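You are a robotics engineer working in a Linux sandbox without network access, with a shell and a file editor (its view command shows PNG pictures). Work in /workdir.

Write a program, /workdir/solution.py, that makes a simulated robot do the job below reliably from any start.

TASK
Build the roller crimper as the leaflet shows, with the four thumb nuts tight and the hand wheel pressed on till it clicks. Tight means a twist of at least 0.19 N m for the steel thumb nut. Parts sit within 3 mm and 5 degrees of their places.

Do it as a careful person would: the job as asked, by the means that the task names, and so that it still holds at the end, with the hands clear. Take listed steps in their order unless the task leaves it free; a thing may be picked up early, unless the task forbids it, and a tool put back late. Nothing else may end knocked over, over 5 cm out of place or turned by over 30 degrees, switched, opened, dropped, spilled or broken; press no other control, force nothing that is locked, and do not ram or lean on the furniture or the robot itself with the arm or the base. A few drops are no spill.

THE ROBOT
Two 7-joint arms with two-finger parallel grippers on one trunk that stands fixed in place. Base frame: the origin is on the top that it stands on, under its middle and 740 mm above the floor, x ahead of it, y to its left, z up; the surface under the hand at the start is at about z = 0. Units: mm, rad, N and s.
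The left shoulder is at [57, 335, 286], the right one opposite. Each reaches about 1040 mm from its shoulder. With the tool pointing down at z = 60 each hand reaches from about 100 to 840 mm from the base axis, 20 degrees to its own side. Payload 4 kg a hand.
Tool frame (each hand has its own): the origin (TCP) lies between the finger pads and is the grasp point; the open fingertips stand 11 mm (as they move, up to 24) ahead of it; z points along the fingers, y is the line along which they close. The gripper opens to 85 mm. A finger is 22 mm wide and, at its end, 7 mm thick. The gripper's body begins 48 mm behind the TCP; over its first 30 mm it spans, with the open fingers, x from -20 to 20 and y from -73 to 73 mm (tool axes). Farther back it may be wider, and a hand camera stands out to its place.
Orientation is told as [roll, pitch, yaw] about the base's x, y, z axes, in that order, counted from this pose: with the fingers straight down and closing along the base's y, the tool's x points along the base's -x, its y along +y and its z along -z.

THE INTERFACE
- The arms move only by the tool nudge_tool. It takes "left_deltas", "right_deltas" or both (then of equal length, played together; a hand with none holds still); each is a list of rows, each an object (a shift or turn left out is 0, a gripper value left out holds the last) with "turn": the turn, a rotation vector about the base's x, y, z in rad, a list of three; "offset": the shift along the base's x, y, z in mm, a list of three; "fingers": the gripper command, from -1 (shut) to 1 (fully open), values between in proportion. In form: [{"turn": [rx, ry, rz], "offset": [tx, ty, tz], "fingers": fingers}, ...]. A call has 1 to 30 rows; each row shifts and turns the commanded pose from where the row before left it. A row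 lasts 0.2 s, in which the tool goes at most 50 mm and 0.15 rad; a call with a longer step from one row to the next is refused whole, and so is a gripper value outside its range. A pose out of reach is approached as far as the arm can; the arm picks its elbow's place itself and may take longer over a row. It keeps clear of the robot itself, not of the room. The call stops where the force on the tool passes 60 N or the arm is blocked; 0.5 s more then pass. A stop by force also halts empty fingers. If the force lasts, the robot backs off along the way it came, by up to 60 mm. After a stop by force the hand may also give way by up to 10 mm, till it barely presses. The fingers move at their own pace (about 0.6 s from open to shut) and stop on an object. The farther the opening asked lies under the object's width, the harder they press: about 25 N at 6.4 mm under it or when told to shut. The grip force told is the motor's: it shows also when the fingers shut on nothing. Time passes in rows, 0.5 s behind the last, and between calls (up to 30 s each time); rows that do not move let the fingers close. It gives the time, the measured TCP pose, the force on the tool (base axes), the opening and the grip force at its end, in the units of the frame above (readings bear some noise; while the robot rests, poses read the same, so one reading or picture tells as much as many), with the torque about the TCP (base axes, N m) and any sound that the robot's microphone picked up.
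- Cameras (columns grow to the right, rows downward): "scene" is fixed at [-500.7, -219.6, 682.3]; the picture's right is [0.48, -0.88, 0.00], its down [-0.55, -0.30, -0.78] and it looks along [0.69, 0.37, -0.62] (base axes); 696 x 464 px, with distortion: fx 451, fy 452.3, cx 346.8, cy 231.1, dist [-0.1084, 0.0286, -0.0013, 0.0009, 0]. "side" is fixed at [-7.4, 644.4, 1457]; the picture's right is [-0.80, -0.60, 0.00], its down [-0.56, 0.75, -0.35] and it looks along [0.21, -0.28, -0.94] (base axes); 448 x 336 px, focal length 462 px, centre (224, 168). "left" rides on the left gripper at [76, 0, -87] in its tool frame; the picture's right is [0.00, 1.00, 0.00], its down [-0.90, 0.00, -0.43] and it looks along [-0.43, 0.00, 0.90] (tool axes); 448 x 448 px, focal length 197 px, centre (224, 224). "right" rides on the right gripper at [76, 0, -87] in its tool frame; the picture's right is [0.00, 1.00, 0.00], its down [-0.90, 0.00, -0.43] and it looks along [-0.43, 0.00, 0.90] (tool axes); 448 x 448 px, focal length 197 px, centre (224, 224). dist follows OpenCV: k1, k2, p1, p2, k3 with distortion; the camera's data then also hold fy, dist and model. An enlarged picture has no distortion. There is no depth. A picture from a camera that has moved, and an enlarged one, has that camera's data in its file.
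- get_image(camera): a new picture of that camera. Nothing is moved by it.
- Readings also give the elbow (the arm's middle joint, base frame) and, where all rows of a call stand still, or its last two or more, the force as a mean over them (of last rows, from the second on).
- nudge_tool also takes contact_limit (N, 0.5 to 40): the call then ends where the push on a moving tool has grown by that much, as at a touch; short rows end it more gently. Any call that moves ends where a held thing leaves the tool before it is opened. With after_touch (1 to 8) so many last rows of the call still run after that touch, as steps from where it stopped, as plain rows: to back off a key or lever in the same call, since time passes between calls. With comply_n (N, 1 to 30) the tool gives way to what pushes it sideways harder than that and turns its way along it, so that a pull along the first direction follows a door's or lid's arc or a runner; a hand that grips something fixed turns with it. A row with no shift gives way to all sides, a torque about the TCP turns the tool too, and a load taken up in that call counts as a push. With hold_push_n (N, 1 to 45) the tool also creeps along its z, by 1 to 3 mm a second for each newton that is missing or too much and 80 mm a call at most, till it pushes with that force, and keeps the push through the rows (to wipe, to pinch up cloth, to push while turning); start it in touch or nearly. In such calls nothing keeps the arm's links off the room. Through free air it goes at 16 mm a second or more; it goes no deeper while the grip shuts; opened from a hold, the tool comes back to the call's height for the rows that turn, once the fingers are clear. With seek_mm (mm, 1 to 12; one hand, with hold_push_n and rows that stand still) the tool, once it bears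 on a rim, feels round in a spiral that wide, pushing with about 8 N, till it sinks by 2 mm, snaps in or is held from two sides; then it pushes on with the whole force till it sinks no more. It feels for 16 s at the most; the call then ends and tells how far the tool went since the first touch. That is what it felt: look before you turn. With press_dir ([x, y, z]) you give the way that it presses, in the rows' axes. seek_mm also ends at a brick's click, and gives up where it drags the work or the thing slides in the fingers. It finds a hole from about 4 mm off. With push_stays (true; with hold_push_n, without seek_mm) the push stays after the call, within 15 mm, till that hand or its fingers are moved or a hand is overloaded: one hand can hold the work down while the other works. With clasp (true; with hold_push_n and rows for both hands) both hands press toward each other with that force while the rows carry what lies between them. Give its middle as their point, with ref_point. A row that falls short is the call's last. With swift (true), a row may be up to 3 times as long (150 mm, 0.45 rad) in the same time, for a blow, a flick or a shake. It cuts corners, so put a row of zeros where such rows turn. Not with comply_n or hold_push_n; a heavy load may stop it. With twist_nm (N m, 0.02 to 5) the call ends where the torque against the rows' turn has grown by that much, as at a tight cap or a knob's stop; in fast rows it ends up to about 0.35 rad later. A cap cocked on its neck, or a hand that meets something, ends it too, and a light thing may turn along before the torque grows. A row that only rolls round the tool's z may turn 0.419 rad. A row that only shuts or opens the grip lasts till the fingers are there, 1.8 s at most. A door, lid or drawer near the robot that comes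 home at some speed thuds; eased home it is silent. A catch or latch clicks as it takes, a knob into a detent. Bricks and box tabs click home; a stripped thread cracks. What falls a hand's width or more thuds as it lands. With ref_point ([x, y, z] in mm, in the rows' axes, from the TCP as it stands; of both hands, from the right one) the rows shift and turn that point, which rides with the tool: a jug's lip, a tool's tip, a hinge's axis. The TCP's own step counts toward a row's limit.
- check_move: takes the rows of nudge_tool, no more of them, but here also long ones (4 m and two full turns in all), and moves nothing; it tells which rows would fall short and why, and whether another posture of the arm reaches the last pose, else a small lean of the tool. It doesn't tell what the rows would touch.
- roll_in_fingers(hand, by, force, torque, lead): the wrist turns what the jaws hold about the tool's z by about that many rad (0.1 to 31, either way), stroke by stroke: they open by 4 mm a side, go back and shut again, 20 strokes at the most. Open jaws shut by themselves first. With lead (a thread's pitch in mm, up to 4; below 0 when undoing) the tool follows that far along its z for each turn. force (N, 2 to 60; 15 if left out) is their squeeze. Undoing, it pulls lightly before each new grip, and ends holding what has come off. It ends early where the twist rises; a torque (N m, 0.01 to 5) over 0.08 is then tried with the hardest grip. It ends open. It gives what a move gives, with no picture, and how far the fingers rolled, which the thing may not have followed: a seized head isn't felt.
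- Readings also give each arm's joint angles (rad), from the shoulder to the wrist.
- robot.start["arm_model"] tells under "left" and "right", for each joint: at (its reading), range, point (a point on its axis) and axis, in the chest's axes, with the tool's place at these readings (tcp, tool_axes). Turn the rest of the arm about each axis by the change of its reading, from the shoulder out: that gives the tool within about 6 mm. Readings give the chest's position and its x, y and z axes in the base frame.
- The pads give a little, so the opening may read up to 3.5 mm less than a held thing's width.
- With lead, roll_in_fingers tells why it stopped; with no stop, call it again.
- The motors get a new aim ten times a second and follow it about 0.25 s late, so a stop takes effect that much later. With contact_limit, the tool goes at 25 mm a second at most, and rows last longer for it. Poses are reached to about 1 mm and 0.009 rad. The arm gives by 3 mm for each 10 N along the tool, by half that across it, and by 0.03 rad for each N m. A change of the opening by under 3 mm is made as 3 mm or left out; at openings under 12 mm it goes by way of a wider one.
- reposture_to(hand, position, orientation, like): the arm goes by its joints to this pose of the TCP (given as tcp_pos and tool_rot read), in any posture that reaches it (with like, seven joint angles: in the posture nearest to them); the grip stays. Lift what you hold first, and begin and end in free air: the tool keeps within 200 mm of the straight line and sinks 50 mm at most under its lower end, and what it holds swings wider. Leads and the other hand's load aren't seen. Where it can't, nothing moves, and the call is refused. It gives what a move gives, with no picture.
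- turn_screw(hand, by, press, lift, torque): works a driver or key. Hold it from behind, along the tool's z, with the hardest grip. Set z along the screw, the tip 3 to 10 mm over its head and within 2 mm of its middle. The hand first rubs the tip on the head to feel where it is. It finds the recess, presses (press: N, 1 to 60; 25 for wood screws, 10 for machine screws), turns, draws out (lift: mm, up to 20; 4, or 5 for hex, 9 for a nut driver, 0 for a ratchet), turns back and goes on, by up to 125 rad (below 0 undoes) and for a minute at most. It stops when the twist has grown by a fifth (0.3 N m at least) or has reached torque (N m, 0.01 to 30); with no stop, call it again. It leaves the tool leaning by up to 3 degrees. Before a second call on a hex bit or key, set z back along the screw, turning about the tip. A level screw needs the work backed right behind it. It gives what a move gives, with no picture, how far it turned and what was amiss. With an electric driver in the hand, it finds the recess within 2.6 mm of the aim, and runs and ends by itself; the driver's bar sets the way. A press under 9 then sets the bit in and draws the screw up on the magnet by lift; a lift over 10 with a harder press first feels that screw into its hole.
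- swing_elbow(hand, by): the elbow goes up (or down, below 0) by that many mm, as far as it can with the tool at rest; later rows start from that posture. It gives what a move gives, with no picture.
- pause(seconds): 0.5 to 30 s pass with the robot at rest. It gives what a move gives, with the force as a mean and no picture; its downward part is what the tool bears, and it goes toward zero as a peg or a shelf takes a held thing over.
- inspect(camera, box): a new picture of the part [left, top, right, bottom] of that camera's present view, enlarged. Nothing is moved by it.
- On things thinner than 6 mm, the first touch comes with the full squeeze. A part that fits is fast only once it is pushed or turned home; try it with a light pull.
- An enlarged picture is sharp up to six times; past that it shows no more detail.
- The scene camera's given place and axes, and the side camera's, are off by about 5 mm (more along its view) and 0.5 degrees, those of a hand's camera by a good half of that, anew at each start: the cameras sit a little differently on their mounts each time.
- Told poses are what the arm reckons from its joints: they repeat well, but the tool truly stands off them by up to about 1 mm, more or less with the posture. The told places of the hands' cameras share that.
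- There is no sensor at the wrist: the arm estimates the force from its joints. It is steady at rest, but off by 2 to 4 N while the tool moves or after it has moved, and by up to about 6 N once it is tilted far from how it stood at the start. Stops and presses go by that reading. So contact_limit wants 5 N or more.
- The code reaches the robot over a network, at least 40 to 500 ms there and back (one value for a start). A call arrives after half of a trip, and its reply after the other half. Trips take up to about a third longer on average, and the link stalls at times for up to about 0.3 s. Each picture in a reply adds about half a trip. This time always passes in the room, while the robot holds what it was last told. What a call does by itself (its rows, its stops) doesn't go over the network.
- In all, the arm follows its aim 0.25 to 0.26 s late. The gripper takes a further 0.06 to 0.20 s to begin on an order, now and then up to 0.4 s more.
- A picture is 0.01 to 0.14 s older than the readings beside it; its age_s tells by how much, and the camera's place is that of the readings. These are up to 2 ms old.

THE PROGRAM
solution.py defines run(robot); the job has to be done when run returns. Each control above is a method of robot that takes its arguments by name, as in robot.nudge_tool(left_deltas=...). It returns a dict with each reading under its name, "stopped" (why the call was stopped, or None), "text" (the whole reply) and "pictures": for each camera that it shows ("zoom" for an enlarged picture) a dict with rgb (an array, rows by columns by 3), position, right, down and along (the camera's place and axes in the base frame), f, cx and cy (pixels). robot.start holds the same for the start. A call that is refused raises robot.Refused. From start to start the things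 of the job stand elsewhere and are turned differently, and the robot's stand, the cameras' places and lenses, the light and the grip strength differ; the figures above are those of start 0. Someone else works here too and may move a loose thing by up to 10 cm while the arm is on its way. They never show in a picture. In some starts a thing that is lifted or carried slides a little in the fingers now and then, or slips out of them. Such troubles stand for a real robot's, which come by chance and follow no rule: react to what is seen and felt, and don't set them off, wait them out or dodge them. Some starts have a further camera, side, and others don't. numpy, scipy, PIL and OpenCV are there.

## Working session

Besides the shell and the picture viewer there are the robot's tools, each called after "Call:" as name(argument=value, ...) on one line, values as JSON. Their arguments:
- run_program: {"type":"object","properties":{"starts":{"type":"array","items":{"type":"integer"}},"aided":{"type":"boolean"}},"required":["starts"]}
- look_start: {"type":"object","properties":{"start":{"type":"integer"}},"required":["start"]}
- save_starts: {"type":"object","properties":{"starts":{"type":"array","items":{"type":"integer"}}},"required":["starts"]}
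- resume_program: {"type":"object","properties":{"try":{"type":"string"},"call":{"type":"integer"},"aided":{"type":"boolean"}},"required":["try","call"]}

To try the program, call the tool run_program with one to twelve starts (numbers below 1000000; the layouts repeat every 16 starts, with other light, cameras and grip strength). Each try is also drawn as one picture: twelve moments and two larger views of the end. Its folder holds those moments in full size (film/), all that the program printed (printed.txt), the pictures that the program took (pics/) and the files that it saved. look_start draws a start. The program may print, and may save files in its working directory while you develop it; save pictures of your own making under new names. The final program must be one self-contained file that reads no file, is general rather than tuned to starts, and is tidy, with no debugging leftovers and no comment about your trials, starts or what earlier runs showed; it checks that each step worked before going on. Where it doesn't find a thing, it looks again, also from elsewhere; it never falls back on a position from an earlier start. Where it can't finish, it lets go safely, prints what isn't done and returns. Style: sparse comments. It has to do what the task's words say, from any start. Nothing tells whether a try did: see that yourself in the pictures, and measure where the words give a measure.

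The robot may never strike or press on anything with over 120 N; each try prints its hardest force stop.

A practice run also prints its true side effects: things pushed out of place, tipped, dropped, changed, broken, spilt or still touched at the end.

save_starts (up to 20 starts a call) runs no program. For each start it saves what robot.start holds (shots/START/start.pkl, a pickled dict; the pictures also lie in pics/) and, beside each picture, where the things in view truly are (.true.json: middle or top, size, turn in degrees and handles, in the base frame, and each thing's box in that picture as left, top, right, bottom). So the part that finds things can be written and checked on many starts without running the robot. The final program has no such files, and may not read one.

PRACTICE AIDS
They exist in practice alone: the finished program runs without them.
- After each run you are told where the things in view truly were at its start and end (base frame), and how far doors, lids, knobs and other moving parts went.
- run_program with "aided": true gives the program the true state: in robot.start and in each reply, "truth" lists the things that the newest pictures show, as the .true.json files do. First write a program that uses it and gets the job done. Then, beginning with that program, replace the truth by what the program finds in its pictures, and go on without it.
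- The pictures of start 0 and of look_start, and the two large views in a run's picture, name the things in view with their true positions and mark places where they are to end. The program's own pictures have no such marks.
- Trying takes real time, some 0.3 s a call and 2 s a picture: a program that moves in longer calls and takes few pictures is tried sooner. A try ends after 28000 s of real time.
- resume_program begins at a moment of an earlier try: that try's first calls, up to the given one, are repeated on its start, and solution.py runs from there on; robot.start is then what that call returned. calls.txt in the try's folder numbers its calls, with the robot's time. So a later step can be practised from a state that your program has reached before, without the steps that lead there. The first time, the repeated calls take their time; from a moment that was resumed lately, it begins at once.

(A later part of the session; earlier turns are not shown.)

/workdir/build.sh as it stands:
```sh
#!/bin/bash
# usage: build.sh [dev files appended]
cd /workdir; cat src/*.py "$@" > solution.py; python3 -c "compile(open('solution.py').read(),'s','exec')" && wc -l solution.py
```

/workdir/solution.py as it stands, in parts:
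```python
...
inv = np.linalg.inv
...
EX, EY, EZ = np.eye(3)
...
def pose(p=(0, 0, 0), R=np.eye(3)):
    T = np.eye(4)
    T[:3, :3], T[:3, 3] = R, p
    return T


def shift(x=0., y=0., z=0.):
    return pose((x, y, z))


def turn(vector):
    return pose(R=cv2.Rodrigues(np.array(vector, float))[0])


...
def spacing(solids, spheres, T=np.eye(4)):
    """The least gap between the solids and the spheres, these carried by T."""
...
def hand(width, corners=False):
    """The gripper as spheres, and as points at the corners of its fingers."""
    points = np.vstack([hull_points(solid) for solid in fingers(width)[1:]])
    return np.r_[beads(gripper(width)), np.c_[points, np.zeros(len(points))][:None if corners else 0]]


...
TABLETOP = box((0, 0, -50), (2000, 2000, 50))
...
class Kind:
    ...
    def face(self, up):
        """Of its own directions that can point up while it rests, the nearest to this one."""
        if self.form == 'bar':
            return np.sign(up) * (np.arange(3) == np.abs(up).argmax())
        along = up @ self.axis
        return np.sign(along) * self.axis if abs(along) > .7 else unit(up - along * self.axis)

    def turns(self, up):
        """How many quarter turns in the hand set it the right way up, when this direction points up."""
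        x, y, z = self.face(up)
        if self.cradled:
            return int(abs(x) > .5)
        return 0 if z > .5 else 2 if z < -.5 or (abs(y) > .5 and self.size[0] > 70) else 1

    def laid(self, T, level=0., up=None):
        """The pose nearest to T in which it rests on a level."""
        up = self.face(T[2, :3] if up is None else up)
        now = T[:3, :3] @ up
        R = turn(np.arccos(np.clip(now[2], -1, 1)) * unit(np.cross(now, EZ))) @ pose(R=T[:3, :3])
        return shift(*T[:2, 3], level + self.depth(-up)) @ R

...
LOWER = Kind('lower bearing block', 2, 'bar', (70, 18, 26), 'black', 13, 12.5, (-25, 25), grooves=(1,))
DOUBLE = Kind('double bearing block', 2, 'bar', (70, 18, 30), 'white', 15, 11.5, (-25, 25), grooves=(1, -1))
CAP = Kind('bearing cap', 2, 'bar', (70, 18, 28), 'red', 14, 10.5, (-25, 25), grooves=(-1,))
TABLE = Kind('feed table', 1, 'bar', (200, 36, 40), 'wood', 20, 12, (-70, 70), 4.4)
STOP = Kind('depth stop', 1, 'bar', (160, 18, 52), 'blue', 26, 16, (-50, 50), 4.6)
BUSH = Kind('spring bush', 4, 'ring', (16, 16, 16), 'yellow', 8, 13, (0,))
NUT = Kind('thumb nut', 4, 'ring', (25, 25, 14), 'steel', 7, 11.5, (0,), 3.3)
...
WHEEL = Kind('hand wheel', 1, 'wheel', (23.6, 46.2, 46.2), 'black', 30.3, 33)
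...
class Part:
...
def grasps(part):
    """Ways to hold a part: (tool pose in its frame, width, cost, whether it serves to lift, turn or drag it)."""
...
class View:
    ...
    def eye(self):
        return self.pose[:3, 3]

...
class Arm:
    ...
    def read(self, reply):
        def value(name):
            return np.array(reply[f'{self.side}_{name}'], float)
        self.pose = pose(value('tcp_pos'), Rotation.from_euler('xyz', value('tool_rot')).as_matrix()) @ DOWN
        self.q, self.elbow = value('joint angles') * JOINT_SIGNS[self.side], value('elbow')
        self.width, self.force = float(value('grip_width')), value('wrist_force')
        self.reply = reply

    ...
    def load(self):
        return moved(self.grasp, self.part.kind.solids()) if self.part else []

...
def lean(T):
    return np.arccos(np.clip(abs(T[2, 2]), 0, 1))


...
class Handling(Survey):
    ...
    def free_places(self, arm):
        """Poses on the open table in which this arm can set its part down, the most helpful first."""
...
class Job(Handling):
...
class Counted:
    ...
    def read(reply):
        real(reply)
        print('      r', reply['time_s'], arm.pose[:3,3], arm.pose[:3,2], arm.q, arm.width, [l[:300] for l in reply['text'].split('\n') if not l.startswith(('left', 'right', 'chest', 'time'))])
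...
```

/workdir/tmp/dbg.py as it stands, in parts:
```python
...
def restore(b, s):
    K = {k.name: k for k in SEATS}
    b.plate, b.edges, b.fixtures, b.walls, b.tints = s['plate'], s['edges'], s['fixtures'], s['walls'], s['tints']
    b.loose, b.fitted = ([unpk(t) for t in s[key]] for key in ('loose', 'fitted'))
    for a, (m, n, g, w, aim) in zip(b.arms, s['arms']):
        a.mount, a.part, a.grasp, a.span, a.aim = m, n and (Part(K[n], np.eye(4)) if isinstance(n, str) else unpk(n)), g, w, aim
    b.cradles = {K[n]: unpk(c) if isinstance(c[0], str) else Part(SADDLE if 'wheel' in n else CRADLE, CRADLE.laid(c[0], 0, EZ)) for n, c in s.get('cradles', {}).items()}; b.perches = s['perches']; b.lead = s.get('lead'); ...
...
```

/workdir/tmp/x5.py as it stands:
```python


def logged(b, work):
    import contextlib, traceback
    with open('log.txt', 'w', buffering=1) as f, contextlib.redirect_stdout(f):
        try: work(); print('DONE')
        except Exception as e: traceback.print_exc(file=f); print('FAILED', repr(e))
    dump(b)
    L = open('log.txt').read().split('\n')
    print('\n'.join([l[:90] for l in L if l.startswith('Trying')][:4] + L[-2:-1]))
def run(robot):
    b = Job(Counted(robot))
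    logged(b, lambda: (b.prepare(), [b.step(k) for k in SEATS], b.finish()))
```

```bash
cd /workdir && ./build.sh tmp/dbg.py >/dev/null; cat > tmp/t32.py <<'EOF'
import time; exec(open('solution.py').read())
class R:
    Refused=Exception
    start=pickle.load(open('shots/0/start.pkl','rb'))
S=pickle.load(open('runs/062_start243/states.pkl','rb'))
b=Job(R); n=0
for c,s in S.items():
    restore(b,s)
    for arm in b.arms:
        if arm.part and arm.part.kind is LOWER and not arm.part.upright:
            arm.pose=arm.aim
            print(c, arm.side, arm.grasp[:3,3], arm.grasp[2,:3], [tuple(p[2,:3].round(1)) for p in itertools.islice(b.free_places(arm),30)][::6])
for kind in (LOWER,DOUBLE,CAP,TABLE,STOP,BUSH,NUT,WHEEL):
    for up in (EY,-EZ,EX):
        p=Part(kind, kind.laid(shift(300,-300)@turn(np.pi/2*np.cross(up,EZ) if abs(up[2])<.5 else np.pi*EX),0))
        out=[]
        for g,w,cost,use in grasps(p):
            if use!='turn': continue
            T=p.pose@g; G=inv(g); here=spacing([TABLETOP],hand(round(w),corners=True),T)
            ups=[kind.face(-(turn(t*EY)@G)[2,:3]) for t in (0,.6,-.6)]
            best=min(ups,key=kind.turns)
            T2=kind.laid(np.eye(4),0,best)@g
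            out.append((round(float(w)),round(float(cost),2),round(float(lean(T)),2),round(float(here),1),kind.turns(p.pose[2,:3])-kind.turns(best),round(float(spacing([TABLETOP],hand(round(w),corners=True),T2)),1)))
        print(kind.name,up,sorted(set(o for o in out if o[3]>.8)))
EOF
python3 tmp/t32.py 2>&1 | cut -c1-330; grep -E "^##|^plan|Trying|pass on|set down|shut" runs/062_start243/log.txt | sed -n 12,32p | cut -c1-120
```

```text
lower bearing block [0. 1. 0.] [(70, 2.15, 0.75, 2.0, 1, 2.0), (70, 2.21, 0.97, 2.0, 1, 2.0), (70, 2.24, 0.82, 2.0, 1, 2.0), (70, 2.3, 0.6, 2.0, 1, 2.0), (70, 2.66, 1.12, 2.0, 1, 2.0)]
lower bearing block [-0. -0. -1.] [(18, 0.15, 0.75, 2.0, 1, 23.0), (18, 0.21, 0.97, 2.0, 1, 23.0), (18, 0.24, 0.82, 2.0, 1, 23.0), (18, 0.3, 0.6, 2.0, 1, 23.0), (18, 0.66, 1.12, 2.0, 1, 23.0), (70, 2.15, 0.75, 2.0, 1, 2.0), (70, 2.21, 0.97, 2.0, 1, 2.0), (70, 2.24, 0.82, 2.0, 1, 2.0), (70, 2.3, 0.6, 2.0, 1, 2.0), (70, 2.66, 1.12
lower bearing block [1. 0. 0.] [(18, 0.15, 0.75, 23.0, 1, 2.0), (18, 0.21, 0.97, 23.0, 1, 2.0), (18, 0.24, 0.82, 23.0, 1, 2.0), (18, 0.3, 0.6, 23.0, 1, 2.0), (18, 0.66, 1.12, 23.0, 1, 2.0)]
double bearing block [0. 1. 0.] [(70, 2.15, 0.75, 2.0, 1, 3.0), (70, 2.21, 0.97, 2.0, 1, 3.0), (70, 2.24, 0.82, 2.0, 1, 3.0), (70, 2.3, 0.6, 2.0, 1, 3.0), (70, 2.66, 1.12, 2.0, 1, 3.0)]
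double bearing block [-0. -0. -1.] [(18, 0.15, 0.75, 3.0, 1, 23.0), (18, 0.21, 0.97, 3.0, 1, 23.0), (18, 0.24, 0.82, 3.0, 1, 23.0), (18, 0.3, 0.6, 3.0, 1, 23.0), (18, 0.66, 1.12, 3.0, 1, 23.0), (70, 2.15, 0.75, 3.0, 1, 2.0), (70, 2.21, 0.97, 3.0, 1, 2.0), (70, 2.24, 0.82, 3.0, 1, 2.0), (70, 2.3, 0.6, 3.0, 1, 2.0), (70, 2.66, 1.1
double bearing block [1. 0. 0.] [(18, 0.15, 0.75, 23.0, 1, 3.0), (18, 0.21, 0.97, 23.0, 1, 3.0), (18, 0.24, 0.82, 23.0, 1, 3.0), (18, 0.3, 0.6, 23.0, 1, 3.0), (18, 0.66, 1.12, 23.0, 1, 3.0)]
bearing cap [0. 1. 0.] [(70, 2.15, 0.75, 2.0, 1, 2.0), (70, 2.21, 0.97, 2.0, 1, 2.0), (70, 2.24, 0.82, 2.0, 1, 2.0), (70, 2.3, 0.6, 2.0, 1, 2.0), (70, 2.66, 1.12, 2.0, 1, 2.0)]
bearing cap [-0. -0. -1.] [(18, 0.15, 0.75, 2.0, 1, 23.0), (18, 0.21, 0.97, 2.0, 1, 23.0), (18, 0.24, 0.82, 2.0, 1, 23.0), (18, 0.3, 0.6, 2.0, 1, 23.0), (18, 0.66, 1.12, 2.0, 1, 23.0), (70, 2.15, 0.75, 2.0, 1, 2.0), (70, 2.21, 0.97, 2.0, 1, 2.0), (70, 2.24, 0.82, 2.0, 1, 2.0), (70, 2.3, 0.6, 2.0, 1, 2.0), (70, 2.66, 1.12, 2.0, 1
bearing cap [1. 0. 0.] [(18, 0.15, 0.75, 23.0, 1, 2.0), (18, 0.21, 0.97, 23.0, 1, 2.0), (18, 0.24, 0.82, 23.0, 1, 2.0), (18, 0.3, 0.6, 23.0, 1, 2.0), (18, 0.66, 1.12, 23.0, 1, 2.0)]
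feed table [0. 1. 0.] [(40, 0.15, 0.75, 6.0, 1, 88.0), (40, 0.21, 0.97, 6.0, 1, 88.0), (40, 0.24, 0.82, 6.0, 1, 88.0), (40, 0.3, 0.6, 6.0, 1, 88.0), (40, 0.66, 1.12, 6.0, 1, 88.0)]
feed table [-0. -0. -1.] [(36, 0.15, 0.75, 8.0, 1, 88.0), (36, 0.21, 0.97, 8.0, 1, 88.0), (36, 0.24, 0.82, 8.0, 1, 88.0), (36, 0.3, 0.6, 8.0, 1, 88.0), (36, 0.66, 1.12, 8.0, 1, 88.0)]
feed table [1. 0. 0.] [(36, 0.15, 0.75, 88.0, 1, 8.0), (36, 0.21, 0.97, 88.0, 1, 8.0), (36, 0.24, 0.82, 88.0, 1, 8.0), (36, 0.3, 0.6, 88.0, 1, 8.0), (36, 0.66, 1.12, 88.0, 1, 8.0)]
depth stop [0. 1. 0.] [(52, 0.15, 0.75, 2.0, 1, 68.0), (52, 0.21, 0.97, 2.0, 1, 68.0), (52, 0.24, 0.82, 2.0, 1, 68.0), (52, 0.3, 0.6, 2.0, 1, 68.0), (52, 0.66, 1.12, 2.0, 1, 68.0)]
depth stop [-0. -0. -1.] [(18, 0.15, 0.75, 14.0, 1, 68.0), (18, 0.21, 0.97, 14.0, 1, 68.0), (18, 0.24, 0.82, 14.0, 1, 68.0), (18, 0.3, 0.6, 14.0, 1, 68.0), (18, 0.66, 1.12, 14.0, 1, 68.0)]
depth stop [1. 0. 0.] [(18, 0.15, 0.75, 68.0, 1, 14.0), (18, 0.21, 0.97, 68.0, 1, 14.0), (18, 0.24, 0.82, 68.0, 1, 14.0), (18, 0.3, 0.6, 68.0, 1, 14.0), (18, 0.66, 1.12, 68.0, 1, 14.0)]
spring bush [0. 1. 0.] [(16, 0.15, 0.75, 2.0, 1, 2.0), (16, 0.21, 0.97, 2.0, 1, 2.0), (16, 0.24, 0.82, 2.0, 1, 2.0), (16, 0.3, 0.6, 2.0, 1, 2.0), (16, 0.66, 1.12, 2.0, 1, 2.0)]
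spring bush [-0. -0. -1.] [(16, 0.15, 0.75, 2.0, 1, 2.0), (16, 0.21, 0.97, 2.0, 1, 2.0), (16, 0.24, 0.82, 2.0, 1, 2.0), (16, 0.3, 0.6, 2.0, 1, 2.0), (16, 0.66, 1.12, 2.0, 1, 2.0)]
spring bush [1. 0. 0.] [(16, 0.15, 0.75, 2.0, 1, 2.0), (16, 0.21, 0.97, 2.0, 1, 2.0), (16, 0.24, 0.82, 2.0, 1, 2.0), (16, 0.3, 0.6, 2.0, 1, 2.0), (16, 0.66, 1.12, 2.0, 1, 2.0)]
thumb nut [0. 1. 0.] [(25, 0.15, 0.75, 2.0, 1, 2.0), (25, 0.21, 0.97, 2.0, 1, 2.0), (25, 0.24, 0.82, 2.0, 1, 2.0), (25, 0.3, 0.6, 2.0, 1, 2.0), (25, 0.66, 1.12, 2.0, 1, 2.0)]
thumb nut [-0. -0. -1.] [(25, 0.15, 0.75, 2.0, 1, 2.0), (25, 0.21, 0.97, 2.0, 1, 2.0), (25, 0.24, 0.82, 2.0, 1, 2.0), (25, 0.3, 0.6, 2.0, 1, 2.0), (25, 0.66, 1.12, 2.0, 1, 2.0)]
thumb nut [1. 0. 0.] [(25, 0.15, 0.75, 2.0, 1, 2.0), (25, 0.21, 0.97, 2.0, 1, 2.0), (25, 0.24, 0.82, 2.0, 1, 2.0), (25, 0.3, 0.6, 2.0, 1, 2.0), (25, 0.66, 1.12, 2.0, 1, 2.0)]
hand wheel [0. 1. 0.] []
hand wheel [-0. -0. -1.] []
hand wheel [1. 0. 0.] [(46, 0.15, 0.75, 2.0, 1, -60.5), (46, 0.15, 0.75, 2.0, 1, 11.1), (46, 0.21, 0.97, 2.0, 1, -62.3), (46, 0.21, 0.97, 2.0, 1, 11.1), (46, 0.24, 0.82, 2.0, 1, -64.0), (46, 0.24, 0.82, 2.0, 1, 11.1), (46, 0.3, 0.6, 2.0, 1, -72.7), (46, 0.3, 0.6, 2.0, 1, 11.1), (46, 0.66, 1.12, 2.0, 1, -63.8), (46, 0.66, 1.12, 2
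Trying again: the lower bearing block slipped out of the fingers.
## lower bearing block call 68 t 167.2
plan lower bearing block left [ 194. -210.    9.] 2.99 0.6 85 turn True [ 0. 13.  7.]
   shut 203.1 err [-0.6 -0.2  0.6] [ 4.  3. -6.] z 22.1 F [ 1.8  0.  -1.1] w 69.9  
pass on [ 224.84 -370.82    9.  ] [0. 1. 0.]
   set down -0.3 230.9 err [0. 0. 0.] [-0. -0. -0.] z 22.0 F [ 1.6 -0.4 -2.5] w 69.9 stopped in row 10 (left hand): the 
## lower bearing block call 95 t 233.5
plan lower bearing block left [ 225. -371.    9.] 2.63 0.6 85 turn True [ 0. 13.  7.]
   shut 241.2 err [1.  0.1 0.6] [ 3. -2.  4.] z 22.3 F [ 2.4 -0.6 -2.6] w 69.9  
pass on [ 224.84 -370.82    9.  ] [0. 1. 0.]
   set down -0.2 251.5 err [0. 0. 0.] [ 0. -0.  0.] z 22.1 F [ 1.  -1.8 -1.9] w 69.9 stopped in row 10 (left hand): the 
## lower bearing block call 107 t 254.2
plan lower bearing block right [ 225. -371.    9.] 2.78 0.6 85 turn True [ 0. 13.  7.]
   shut 270.0 err [ 0.7  0.5 -0.8] [ 5. -5.  2.] z 20.9 F [ 0.  -0.6 -2.2] w 69.9  
pass on [ 175.39 -270.54    9.  ] [0. 1. 0.]
   set down 0.2 278.7 err [0. 0. 0.] [-0.  0. -0.] z 21.1 F [ 0.  -1.8  1. ] w 69.9 stopped in row 9 (right hand): the f
## lower bearing block call 120 t 281.3
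plan lower bearing block right [ 175. -271.    9.] 2.61 0.6 85 turn True [ 0. 13.  7.]
   shut 289.2 err [-0.1  0.2  0. ] [-6. -2. -3.] z 21.7 F [ 0.5 -0.6 -0.8] w 69.9  
pass on [ 175.39 -270.54    9.  ] [0. 1. 0.]
   set down -0.0 297.4 err [0. 0. 0.] [0. 0. 0.] z 21.7 F [ 1.4 -0.8  0.2] w 69.9 stopped in row 9 (right hand): the for
```

```bash
cd /workdir && ls && wc -l src/*.py && cat final.sh build.sh resume.sh
```

```text
build.sh
final.sh
pics
resume.sh
runs
shots
solution.py
src
start0
tmp
   263 src/10_base.py
   217 src/20_parts.py
   327 src/30_vision.py
   264 src/40_find.py
   170 src/50_arm.py
   195 src/60_bench.py
   244 src/65_survey.py
   289 src/70_handle.py
   276 src/80_job.py
  2245 total
#!/bin/bash
# the program without its development lines
cd /workdir; cat src/*.py | grep -v '#dbg' > solution.py; python3 -c "compile(open('solution.py').read(),'s','exec')" && wc -l solution.py
#!/bin/bash
# usage: build.sh [dev files appended]
cd /workdir; cat src/*.py "$@" > solution.py; python3 -c "compile(open('solution.py').read(),'s','exec')" && wc -l solution.py
#!/bin/bash
# usage: resume.sh run call devfile   -> embeds saved state
cd /workdir; python3 - "$1" "$2" > tmp/_state.py <<'EOP'
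import pickle,sys
print("\nCALL = %s\nSTATE = pickle.loads(bytes.fromhex('%s'))"%(sys.argv[2],pickle.dumps(pickle.load(open(f'runs/{sys.argv[1]}/states.pkl','rb'))[int(sys.argv[2])]).hex()))
EOP
./build.sh tmp/dbg.py tmp/_state.py tmp/x5.py "${@:3}"
```

```bash
cd /workdir && cat src/80_job.py
```

```text
# ---------------------------------------------------------------- the job

def entry(kind, seat):
    """How far above its seat a part is when it meets the studs, pins or grooves."""
    if kind.form == 'roller':
        return kind.half[1]
    return (PIN_TOP if kind in (TABLE, STOP) else STUD_TOP) - seat[2, 3] + kind.half[2]


class Job(Handling):

    def __init__(self, robot):
        super().__init__(robot)
        self.lead = None

    def sight_plate(self, arm):
        """The plate's pose as this hand's camera sees it from where it is."""
        view = self.look(arm, moved(self.plate, [SLAB]), 5)
        view.hide([solid for part in self.fitted + self.loose for solid in part.solids()])
        T, share, _ = fit([view], plate_outline, self.plate, [2.5, 2.5, .01, 1e-5, 1e-5, .01], 2.5)
        d = inv(self.plate) @ T  #dbg
        trace(self, 'plate', view, None, T, share, d[:2, 3], 1000 * rotvec(d)[2:])  #dbg
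        return T if share > .5 else self.plate

    def insert(self, arm, target, height):
        """Lowers the held part onto its target; height is where it must find its way in."""
        def left():
            return (inv(target) @ arm.held)[2, 3]

        def lower(limit):
            arm.line(shift(z=depth - 3 - left()) @ arm.aim, 3, contact_limit=limit)
            tell(arm, f'  on {(inv(target) @ arm.held)[:3, 3]}')  #dbg

        def caught():
            off = (arm.held - target)[:3, 3] * [1, 1, 0]
            if norm(off) < 2.5:
                return True
            play = arm.nudge(7 * unit(off))
            tell(arm, f'  wiggle {off} {play}')  #dbg
            arm.nudge(-7 * unit(off))
            return play < 3

        kind = arm.part.kind
        depth = height - 3.5 if kind is NUT else 2
        for x, y in (0, 0), (2, 0), (0, 2), (-2, 0), (0, -2):
            goal = target @ shift(x, y) @ inv(arm.held) @ arm.aim
            arm.line(shift(z=height + 4) @ goal, 10)
            arm.line(shift(z=height - 8 if kind is NUT else -1.5) @ goal, 2 if kind is NUT else 4, contact_limit=8)
            tell(arm, f'insert {x:.1f} {y:.1f} left {(inv(target) @ arm.held)[:3, 3]}')  #dbg
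            for _ in range(3):
                if left() > depth:
                    lower(12)
                before = left()
                if depth < before < height + 3:
                    arm.push(8, -EZ, seek_mm=2)
                    tell(arm, f'  seek {(inv(target) @ arm.held)[:3, 3]}')  #dbg
                if left() < depth + .5 and caught():
                    return
                if not depth + .5 < left() < before - 1.5:
                    break
            arm.line(shift(z=height + 4 - left()) @ arm.aim, 10)
        raise Trouble(f'the {kind.name} does not go on')

    def lay_in(self, arm, target, height):
        """Lowers a roller into its grooves, trying along its axis till it goes down between the blocks."""
        def left():
            return (inv(target) @ arm.held)[2, 3]

        for x in 0, 4, -4, 8, -8, 12, -12:
            goal = target @ shift(x) @ inv(arm.held) @ arm.aim
            arm.line(shift(z=height + 4) @ goal, 10)
            for limit in (8, 11):
                if left() > 2:
                    arm.line(shift(z=-1.5) @ goal, 4, contact_limit=limit)
                    tell(arm, f'insert {x:.1f} left {(inv(target) @ arm.held)[:3, 3]}')  #dbg
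            if left() < 6 and self.centre(arm, target[:3, 0]):
                arm.line(shift(z=-1 - max(left(), 3)) @ arm.aim, 1, contact_limit=8)
                tell(arm, f'  seated {(inv(target) @ arm.held)[:3, 3]}')  #dbg
                return
            arm.line(shift(z=height + 4 - left()) @ arm.aim, 10)
        raise Trouble(f'the {arm.part.kind.name} does not go in')

    def centre(self, arm, axis):
        """Feels for both ends of a roller's end play and goes to the middle; False if it is not between blocks."""
        raised, ends = shift(z=3) @ arm.pose, []
        for side in (1, -1):
            arm.line(raised, 2, rest=2)
            arm.line(shift(*7 * side * axis) @ raised, .7, contact_limit=5)
            ends.append((arm.pose - raised)[:3, 3] @ axis)
            tell(arm, f'  end {ends[-1]:.1f}')  #dbg
        arm.line(shift(*np.mean(ends) * axis) @ raised, 2, rest=3)
        return ends[0] - ends[1] < 8

    def tighten(self, arm, target, rise):
        """Runs down a nut that sits so far above its target, turns it as hard as the fingers can and tests it."""
        def roll(by, torque):
            nonlocal rolled
            top = max(rise - rolled / (2 * np.pi), 0) + NUT.half[2]
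            arm.line(facing(arm.side, carry(target, (0, 0, top - NUT.bite + fingertip(NUT.size[0]))), -1.3))
            arm.use('roll_in_fingers', by=by, force=20, torque=torque, lead=1)
            rolled += arm.reply['fingers rolled']
            if arm.reply['stopped'] or by < 7: print(f'   rolled {rolled:.1f} of {rise:.1f} q {arm.q}', torque, arm.reply['stopped'])  #dbg
            return 'torque' in (arm.reply['stopped'] or '')

        rolled = 0
        for _ in range(4):
            for _ in range(6 if rolled < 30 else 2):
                if roll(7.5, .3):
                    break
            roll(1.5, .45)
            if roll(1, .25) and rolled > 2 * np.pi * (rise - 3):
                return
        raise Astray('a thumb nut does not come tight', target[:3, 3])

    def press_on(self, arm, target):
        """Slides the wheel over the drive roller's stub and presses until it clicks."""
        def left():
            return (inv(target) @ arm.held)[0, 3]

        out = target[:3, 0]
        goal = target @ inv(arm.held) @ arm.aim
        arm.line(shift(*17 * out) @ goal, 10)
        arm.line(shift(*-3 * out) @ goal, 2, contact_limit=7)
        tell(arm, f'wheel {(inv(target) @ arm.held)[:3, 3]}')  #dbg
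        if left() > 6:
            arm.push(10, -out, seek_mm=5)
            tell(arm, f'seek {(inv(target) @ arm.held)[:3, 3]}')  #dbg
        for force in (15, 19, 22, 26, 31, 38):
            if 'heard' in arm.reply['text'] or not -12 < left() < 8:
                break
            arm.push(force, -out, 8)
            tell(arm, f'press {force} {(inv(target) @ arm.held)[:3, 3]}')  #dbg
        if 'heard' not in arm.reply['text'] or left() > 8:
            arm.line(shift(*(20 - left()) * out) @ arm.aim, 4)
            raise Trouble('the hand wheel does not click on')
        # The press has bent the arm and taken up the roller's end play; both are undone.
        back = arm.nudge(max(arm.force @ out / 2.5, 1.5) * out)
        for _ in range(16):
            if back < 1.5:
                back += arm.nudge(out)
        tell(arm, f'settled {(inv(target) @ arm.held)[:3, 3]}')  #dbg

    def seen_seated(self, arm, part):
        kind = part.kind
        view = self.look(arm, part.solids(), 12)
        view.hide(self.built())
        T = sweep([view], kind, [part.pose], grid(*[np.arange(-4, 5)] * 2, [0]), 1)[0]
        T, share, _ = fit([view], kind.outline, T, [2, 2, 1, .01, .01, 1e-4 if kind.form == 'ring' else .02], 1.5)
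        d = inv(part.pose) @ T  #dbg
        trace(self, 'confirm', view, kind, T, share, d[:3, 3], 1000 * rotvec(d))  #dbg
        return share > .45 and gap(T, part.pose)[0] < 6

    def claim(self, kind):
        """Takes care of a part that is found lying in a vacant seat; False if there is none."""
        for part, seat in itertools.product(self.loose, self.vacant(kind)):
            target = self.plate @ seat
            off = inv(target) @ part.pose
            rise = np.clip(off[2, 3], 0, entry(kind, seat)) if kind is NUT else 0
            if part.kind is kind and kind is not WHEEL and norm(off[:3, 3] - rise * EZ) < 3.5 and off[2, 2] > .98 and \
                    (kind.form == 'ring' or abs(off[0, 0]) > .99):
                print('claim', off[:3, 3])  #dbg
                self.loose.remove(part)
                if kind is NUT:
                    top = target[:3, 3] + 70 * EZ
                    arm = min(self.arms, key=lambda arm: strain(arm.side, facing(arm.side, top)))
                    with self.visit(arm, facing(arm.side, top, -1.3), facing(arm.side, target[:3, 3]), 35):
                        self.tighten(arm, self.sight_plate(arm) @ seat, rise)
                self.fitted.append(Part(kind, target))
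                return True
        return False

    def deliver(self, arm, seat, spin):
        """Brings the held part to a seat and fits it there."""
        kind = arm.part.kind
        goal = self.plate @ seat @ spin @ inv(arm.grasp)
        height, top = entry(kind, seat), STUD_TOP + 28 - seat[2, 3] + kind.half[2]
        if kind is WHEEL:
            height, goal = -4, shift(*24 * self.plate[:3, 0]) @ goal
        with self.visit(arm, shift(z=top) @ goal, goal):
            arm.line(shift(z=height + 12) @ goal, 20, rest=1)
            self.in_hand(arm)
            if not self.delivery(arm, kind, inv(arm.grasp), arm.span, [seat], -2):
                return
            target = self.sight_plate(arm) @ seat @ spin
            if kind is WHEEL:
                self.press_on(arm, target)
            elif kind.form == 'roller':
                self.lay_in(arm, target, height)
            else:
                self.insert(arm, target, height)
            arm.let_go(10 if kind is NUT else 8)
            if kind is NUT:
                self.tighten(arm, target, (inv(target) @ arm.held)[2, 3])
        part = Part(kind, self.plate @ seat)
        if kind not in (NUT, WHEEL) and not self.seen_seated(arm, part):
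            raise Astray(f'the {kind.name} is not seen in its seat', part.pose[:3, 3])
        self.fitted.append(part)

    def advance(self, kind):
        """Fits one part, or at least brings it a step nearer to that."""
        arm = next((arm for arm in self.arms if arm.part), None)
        if not arm:
            if self.lead is not None or not any(part.kind is kind for part in self.loose):
                self.hunt(kind, self.plate[:3, 3] if self.lead is None else self.lead)
                self.lead = None
            if self.claim(kind):
                return
            arm = self.fetch(kind)
        promising = arm.part.upright and self.setbacks < 2
        way = promising and self.delivery(arm, kind, inv(arm.grasp), arm.span, self.vacant(kind))
        if way:
            self.deliver(arm, *way[1:])
        else:
            self.pass_on(arm)

    def step(self, kind):
        """Fills the seats of one kind of part."""
        losses = 0
        for _ in range(24 + 3 * kind.count):
            if not self.vacant(kind):
                return
            self.rim = 0 if losses % 2 else RIM
            try:
                mark(self, kind.name)  #dbg
                self.advance(kind)
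            except (Trouble, self.robot.Refused) as trouble:
                print(f'Trying again: {trouble}.')
                self.lead = None if isinstance(trouble, Lost) else getattr(trouble, 'place', self.lead)
                self.setbacks += 1
                losses += isinstance(trouble, Lost)
                if losses > 3:
                    break
        if self.vacant(kind):
            raise Trouble(f'the {kind.name} could not be fitted')

    def prepare(self):
        for view in self.get_bearings():
            self.note(view)
        for arm in self.arms:
            self.calibrate(arm)
        self.take_stock()

    def finish(self):
        """Sets down what is still held, and takes the hands well away from the work."""
        for arm in self.arms:
            if arm.part:
                with self.despite_trouble():
                    self.pass_on(arm)
            if arm.part:
                with self.despite_trouble():
                    self.release_below(arm)
            if self.plate is not None:
                with self.despite_trouble():
                    self.park(arm, self.built())

    @contextmanager
    def despite_trouble(self):
        try:
            yield
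        except (Trouble, self.robot.Refused) as trouble:
            print(f'While finishing: {trouble}.')


def run(robot):
    job = Job(robot)
    try:
        job.prepare()
        for kind in SEATS:
            job.step(kind)
        print('The roller crimper is built.')
    except (Trouble, robot.Refused) as trouble:
        undone = [kind.name for kind in SEATS if job.plate is None or job.vacant(kind)]
        print(f'Stopped: {trouble}. Not fitted: {", ".join(undone)}.')
    job.finish()
```

```bash
cd /workdir && cat src/70_handle.py
```

```text
# ---------------------------------------------------------------- taking and setting down

def lean(T):
    return np.arccos(np.clip(abs(T[2, 2]), 0, 1))


def over(T):
    return shift(z=20) @ T @ shift(z=-100)


def squared(grasp, ideal):
    """A part's pose in the tool's frame after the closing fingers have centred it and squared it to them."""
    return pose(grasp[:3, 3] * [1, 0, 1], (turn(rotvec(grasp @ inv(ideal)) * EY) @ ideal)[:3, :3])


@dataclass
class Plan:
    """A way to pick a part up; a useful one brings it to a seat or turns it toward upright."""
    cost: float
    arm: Arm
    part: Part
    grasp: np.ndarray
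    span: float
    use: str
    useful: bool = False
    back: np.ndarray = None
    opening: float = 85

    @property
    def tool(self):
        return self.part.pose @ self.grasp

    @property
    def hover(self):
        return shift(*self.back) @ self.tool


class Handling(Survey):
    """Picks parts up and knows how they lie in the hand."""

    def __init__(self, robot):
        super().__init__(robot)
        self.tried = []

    def afloat(self, T, widths):
        """Whether the hand at this pose is clear of the table, the plate and the cradles."""
        ground = [TABLETOP, *self.stands()]
        return min(spacing(ground, hand(round(width), corners=True), T) for width in widths) > .8

    def delivery(self, arm, kind, grasp, width, seats, least=.3):
        """The easiest way to bring a part, held so, to one of the seats: (cost, seat, spin) or None."""
        options, least, scenery = [], least + 4.5 * (kind is WHEEL), self.scenery()
        for seat, spin in itertools.product(seats, kind.symmetries()):
            T = self.plate @ seat @ spin @ grasp
            cost = strain(arm.side, T) + 3 * lean(T) if lean(T) < .65 and width < 60 else np.inf
            if cost < np.inf:
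                cost += strain(arm.side, facing(arm.side, T[:3, 3])) if kind is NUT else 0
                options.append((cost, seat, spin, T))
        for cost, seat, spin, T in sorted(options, key=lambda option: option[0])[:12]:
            poses = [shift(z=rise) @ T for rise in (0, 20, 45, STUD_TOP + 45 - seat[2, 3])]
            if cost < np.inf and self.room(arm, poses, width + 6, scenery) > least:
                return cost, seat, spin
        return None

    def approach(self, plan, others):
        """Settles how far back the hand starts and how wide it opens; gives what that adds to the cost."""
        arm, body, rigid = plan.arm, beads(plan.part.solids()), self.fixtures + self.built()
        if self.room(arm, [plan.tool], plan.span + 4, others) < 1 or not self.afloat(plan.tool, [plan.span]):
            return np.inf
        for _ in range(4):
            if self.room(arm, [plan.hover], plan.span + 14, rigid) > 14 and \
                    spacing(rigid, body, shift(*plan.back)) > 12:
                break
            plan.back = 1.25 * plan.back
        steps = np.linspace(0, 1, int(norm(plan.back) / 25) + 2) ** 1.5
        poses = [shift(*k * plan.back) @ plan.tool for k in steps]
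        if min(spacing(rigid, body, shift(*k * plan.back)) for k in steps) < min(spacing(rigid, body), 0) - 1.5:
            return np.inf
        for spare in (22, 14, 8, 4):
            plan.opening = min(plan.span + spare, 85)
            room = self.room(arm, poses, plan.opening, others) if self.afloat(plan.tool, [plan.opening]) else 0
            if room > spare / 2:
                break
        if room < 1 or strain(arm.side, plan.hover) == np.inf:
            return np.inf
        to_fixtures = self.room(arm, poses, plan.span, self.fixtures)
        to_other_arm = self.room_from_shoulder(arm, [plan.tool, plan.hover])
        return .3 * max(16 - room - spare / 2, 0) + .5 * max(14 - to_fixtures, 0) + .12 * max(70 - to_other_arm, 0)

    def plan(self, part):
        """The best way to pick a part up, or None."""
        kind, options, best = part.kind, [], None
        threaded = spacing(self.built(), beads(part.solids())) < -1.5
        for (grasp, width, cost, use), arm in itertools.product([*grasps(part), *rough_grasps(part)], self.arms):
            plan = Plan(cost + 6 * (not part.upright and use != 'turn'), arm, part, grasp, width, use, use == 'turn')
            T = plan.tool
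            plan.back = (EZ if threaded else -T[:3, 2]) * (125 if kind.size[0] > 100 else 82) / max(-T[2, 2], .7)
            plan.cost += strain(arm.side, T)
            if plan.cost < np.inf:
                apart = [gap(other, T) for side, other in self.tried if side == arm.side]
                plan.cost += 4 * sum(mm < 10 and angle < .3 for mm, angle in apart)
                options.append(plan)
        others, seats = self.scenery(but=part), self.vacant(kind)
        for plan in sorted(options, key=lambda plan: plan.cost):
            if best and plan.cost > best.cost - .3:
                break
            plan.cost += self.approach(plan, others)
            if plan.cost < (best.cost if best else np.inf) and part.upright and plan.use == 'lift':
                way = self.delivery(plan.arm, kind, plan.grasp, plan.span, seats)
                plan.cost, plan.useful = plan.cost + (way[0] if way else 6), bool(way)
            if plan.cost < (best.cost if best else np.inf):
                best = plan
        return best

    def measure(self, arm, part):
        """A close look at a loose part; False if it is not where it was."""
        kind, margin = part.kind, 14 + .1 * part.kind.size[0]
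        view = self.look(arm, part.solids(), margin)
        found = matches(view, kind, part.pose[:3, 3], margin, .2)[:1] if part.upright else []
        view.hide(self.built())
        yaws = np.arange(-4, 5) * 2 / kind.size[0]
        if part.upright:
            special = {WHEEL: np.arange(0, 2 * np.pi, .07), DRIVE: np.r_[yaws, yaws + np.pi], NUT: [0], BUSH: [0]}
            yaws = special.get(kind, yaws)
        poses = [about(T[:3, 3], turn(yaw * EZ)) @ T for T in [part.pose] + [T for _, T in found] for yaw in yaws]
        T = sweep([view], kind, poses, grid(np.arange(-7, 8), np.arange(-7, 8), [0]), 1)[0]
        spread = [3, 3, .5, .02, .02, .05] if part.askew else [5, 5, .01, 1e-4, 1e-4, .08 if len(yaws) > 1 else 1e-4]
        swept, kept = (fit([view], kind.outline, start, spread, 1.5) for start in (T, part.pose))
        vague = not part.upright or kind.form == 'roller'
        best = kept if part.score == 1 and vague and kept.share > swept.share - .15 else swept
        T, share, _ = either_way_up(view, best, spread) if kind is NUT else best
        if part.upright and (pointing(view, kind, T) if kind in (DRIVE, WHEEL) else T[:3, 0] @ part.pose[:3, 0]) < 0:
            T = T @ turn(np.pi * EZ)
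        trace(self, 'fitted', view, kind, T, share, found and found[0][0], T[:3, 3] - part.pose[:3, 3])  #dbg
        if share < (.42 if part.score == 1 or (found and found[0][0] > .5) else .6):
            return False
        part.pose, part.score = T, 1.
        return True

    def take(self, plan):
        """Picks a part up from just above it; False if that did not work."""
        arm, part = plan.arm, plan.part
        arm.line(blend(plan.tool, plan.hover, .55), width=plan.opening)
        arm.aim = arm.pose
        for limit in (7, 10):
            if gap(arm.pose, plan.tool)[0] > 3:
                arm.line(plan.tool, 4, contact_limit=limit)
        if gap(arm.pose, plan.tool)[0] > 3:
            return False
        arm.grip(0)
        tell(arm, 'shut')  #dbg
        low, high = (4 - plan.span, 7) if plan.use == 'drag' else (-4, 5 if part.askew else 2.5)
        if not low < arm.width - plan.span < high:
            arm.grip(plan.opening)
            return False
        if plan.use == 'drag':
            self.drag(plan)
            return False
        if part.kind.cradled:
            self.cradles.setdefault(part.kind, part.cradle())
        self.loose.remove(part)
        arm.part, arm.span, self.setbacks = part, plan.span, 0
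        arm.grasp = squared(inv(arm.pose) @ part.pose, inv(plan.grasp))
        if part.kind is WHEEL and gap(part.pose, self.plate @ SEATS[WHEEL][0])[0] < 14:
            arm.line(shift(*25 * self.plate[:3, 0]) @ arm.aim, 4)
        arm.line(shift(z=12 if part.kind.cradled else 4) @ arm.aim, 6)
        return True

    def drag(self, plan):
        """Pulls a hemmed-in part toward the open."""
        def gain(way):
            room = self.room(arm, [shift(*k * way) @ arm.aim for k in (.5, 1)], plan.opening, others)
            free = spacing(others + self.walls + self.stands()[1:], body, shift(*way))
            return free - 100 * (room < 0) - .1 * abs(way @ axis)

        arm, others, axis = plan.arm, self.scenery(but=plan.part), plan.part.pose[:3, 0]
        body = beads(plan.part.solids())
        way = max((carry(turn(a * EZ), (40, 0, 4)) for a in np.arange(16) * np.pi / 8), key=gain)
        arm.line(shift(*way) @ arm.aim, 4, contact_limit=20)
        tell(arm, f'dragged {way}')  #dbg
        arm.grip(plan.opening)
        plan.part.pose = shift(*way) @ plan.part.pose

    def in_hand(self, arm):
        """Measures how the part lies in the fingers, where it may have slid."""
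        kind, T, axes = arm.part.kind, arm.held, arm.pose[:3, :3].T
        view = self.look(arm, moved(T, kind.solids()), 12, of_load=True)
        spin = 1e-4 if kind.form == 'ring' else .015
        near = sweep([view], kind, [T], grid(np.arange(-4, 4.1, .5), (-.7, 0, .7), [0]) @ axes, .7)[0]
        near = fit([view], kind.outline, near, [2, 2, .6, .005, .01, spin], 1.5, T)
        tilted = [arm.pose @ turn(a * min(2 / kind.size[0], .05) * EY) @ arm.grasp for a in range(-8, 9)]
        slid = sweep([view], kind, tilted, grid(np.arange(-10, 11), [0], np.arange(-6, 11)) @ axes, 1)[0]
        slid = fit([view], kind.outline, slid, [2, 2, 2, .01, .03, spin], 1.5, T)
        for tag, f in (('in hand', near), ('slid', slid)):  #dbg
            trace(self, tag, view, kind, f.pose, f.share, (inv(T) @ f.pose)[:3, 3], 1000 * rotvec(inv(T) @ f.pose))  #dbg
        # One view tells little of how far off a small part is, or of where a roller ends.
        aside = norm(np.cross((slid.pose - near.pose)[:3, 3], unit(T[:3, 3] - view.eye)))
        telling = near.share < .4 or (aside > 1 if kind.form == 'ring' else kind.form != 'roller')
        best = slid if telling and slid.share > near.share + .1 else near
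        if best.share > .4:
            arm.grasp = inv(arm.pose) @ best.pose

    def fetch(self, kind):
        """Returns an arm that holds a part of this kind; one that has fallen or lies on the plate goes first."""
        def urgency(part):
            return 20 * (not part.upright or part.pose[2, 3] > kind.rest + 4) + 5 * min(part.score, .8)

        for _ in range(4):
            plans = list(filter(None, (self.plan(part) for part in self.loose if part.kind is kind)))
            if not plans:
                self.loose = [part for part in self.loose if part.kind is not kind]
                raise Lost(f'the {kind.name} is out of reach')
            plan = min(plans, key=lambda plan: plan.cost - urgency(plan.part))
            arm, part, hover = plan.arm, plan.part, plan.hover
            print('plan', kind.name, arm.side, part.pose[:3, 3].round(), round(plan.cost, 2), round(lean(plan.tool), 2), plan.opening, plan.use, plan.useful, plan.grasp[:3, 3].round())  #dbg
            self.tried.append((arm.side, plan.tool))
            with self.visit(arm, hover, plan.tool, plan.opening):
                if not self.measure(arm, part):
                    break
                apart, angle = gap(plan.hover, hover)
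                if apart < 8 and angle < .15:
                    if self.take(plan):
                        return arm
                    break
            self.tried.pop()
        self.loose.remove(part)
        raise Astray(f'the {kind.name} could not be picked up where it lay', part.pose[:3, 3])

    def free_places(self, arm):
        """Poses on the open table in which this arm can set its part down, the most helpful first."""
        def awkward(cell):
            reach = max(abs(norm((cell - shoulder)[:2]) - 430) for shoulder in SHOULDERS.values())
            return reach + .6 * norm(cell - self.plate[:3, 3]) + 2 * max(-cell[0], 0)

        kind, scenery, body = arm.part.kind, self.scenery(), beads(arm.part.kind.solids())
        room = distance(scenery + self.stands(), self.cells)
        cells = [(awkward(cell) - min(gap, 110), cell) for cell, gap in zip(self.cells, room)
                 if gap > 40 + kind.half[0] / 2 and distance(self.fixtures, cell[None] + 90 * EZ)[0] > 80]
        cells = np.roll([cell for _, cell in sorted(cells, key=lambda item: item[0])[:80:2]], -3 * self.setbacks, 0)
        ups = [kind.face(-(turn(tilt * EY) @ arm.grasp)[2, :3]) for tilt in (0, .6, -.6)]
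        for up in sorted({tuple(up.round(3)): up for up in reversed(ups)}.values(),
                         key=lambda up: kind.turns(up) + (arm.grasp[2, :3] @ up) / 2):
            rest = kind.laid(np.eye(4), 0, up)
            for i, cell in enumerate(cells):
                places = [shift(*cell[:2]) @ turn(yaw * EZ) @ rest for yaw in CLOCK]
                places = [T for T in places if spacing(scenery + self.stands(), body, T) > 25]
                for place in sorted(places, key=lambda T: strain(arm.side, T @ inv(arm.grasp)))[i % 3:][:1]:
                    T = place @ inv(arm.grasp)
                    if strain(arm.side, T) < np.inf and self.afloat(shift(z=1.5) @ T, [arm.span]) and \
                            self.room(arm, [T, over(T)], arm.span + 10, scenery) > 12 and \
                            self.room_from_shoulder(arm, [T, over(T)]) > 65:
                        yield place

    def set_down(self, arm, place):
        goal = place @ inv(arm.grasp)
        with self.visit(arm, over(goal), goal):
            arm.line(shift(z=20) @ goal)
            for limit in (6, 9, 12):
                if arm.pose[2, 3] > goal[2, 3] + 2.5:
                    arm.line(shift(z=-12) @ goal, 3, contact_limit=limit)
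            tell(arm, f'set down {arm.pose[2, 3] - goal[2, 3]:.1f}')  #dbg
            sure = not arm.part.askew and abs(arm.pose[2, 3] - goal[2, 3]) < 4
            part = arm.let_go(12)
        if not sure:
            raise Astray(f'the {part.kind.name} needs a new look', place[:3, 3])
        self.loose.append(Part(part.kind, part.kind.tidy(place)))

    def pass_on(self, arm):
        """Sets the part down where a new grip helps it on, or else wherever there is room."""
        kind, places = arm.part.kind, []
        for place in itertools.islice(self.free_places(arm), 30):
            if self.way(arm, over(place @ inv(arm.grasp)), alone=True):
                places.append(place)
                plan = self.plan(Part(kind, kind.tidy(place)))
                if plan and plan.useful:
                    print('pass on', place[:3, 3], place[2, :3])  #dbg
                    return self.set_down(arm, place)
        if not places:
            raise Trouble(f'there is no place to put the {kind.name} down')
        self.set_down(arm, places[0])

    def release_below(self, arm):
        """Lowers the part till it touches whatever is under it, and leaves it there."""
        above = arm.aim
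        arm.line(shift(z=-arm.held[2, 3]) @ above, 4, contact_limit=8)
        arm.let_go(12)
        arm.line(above)
```

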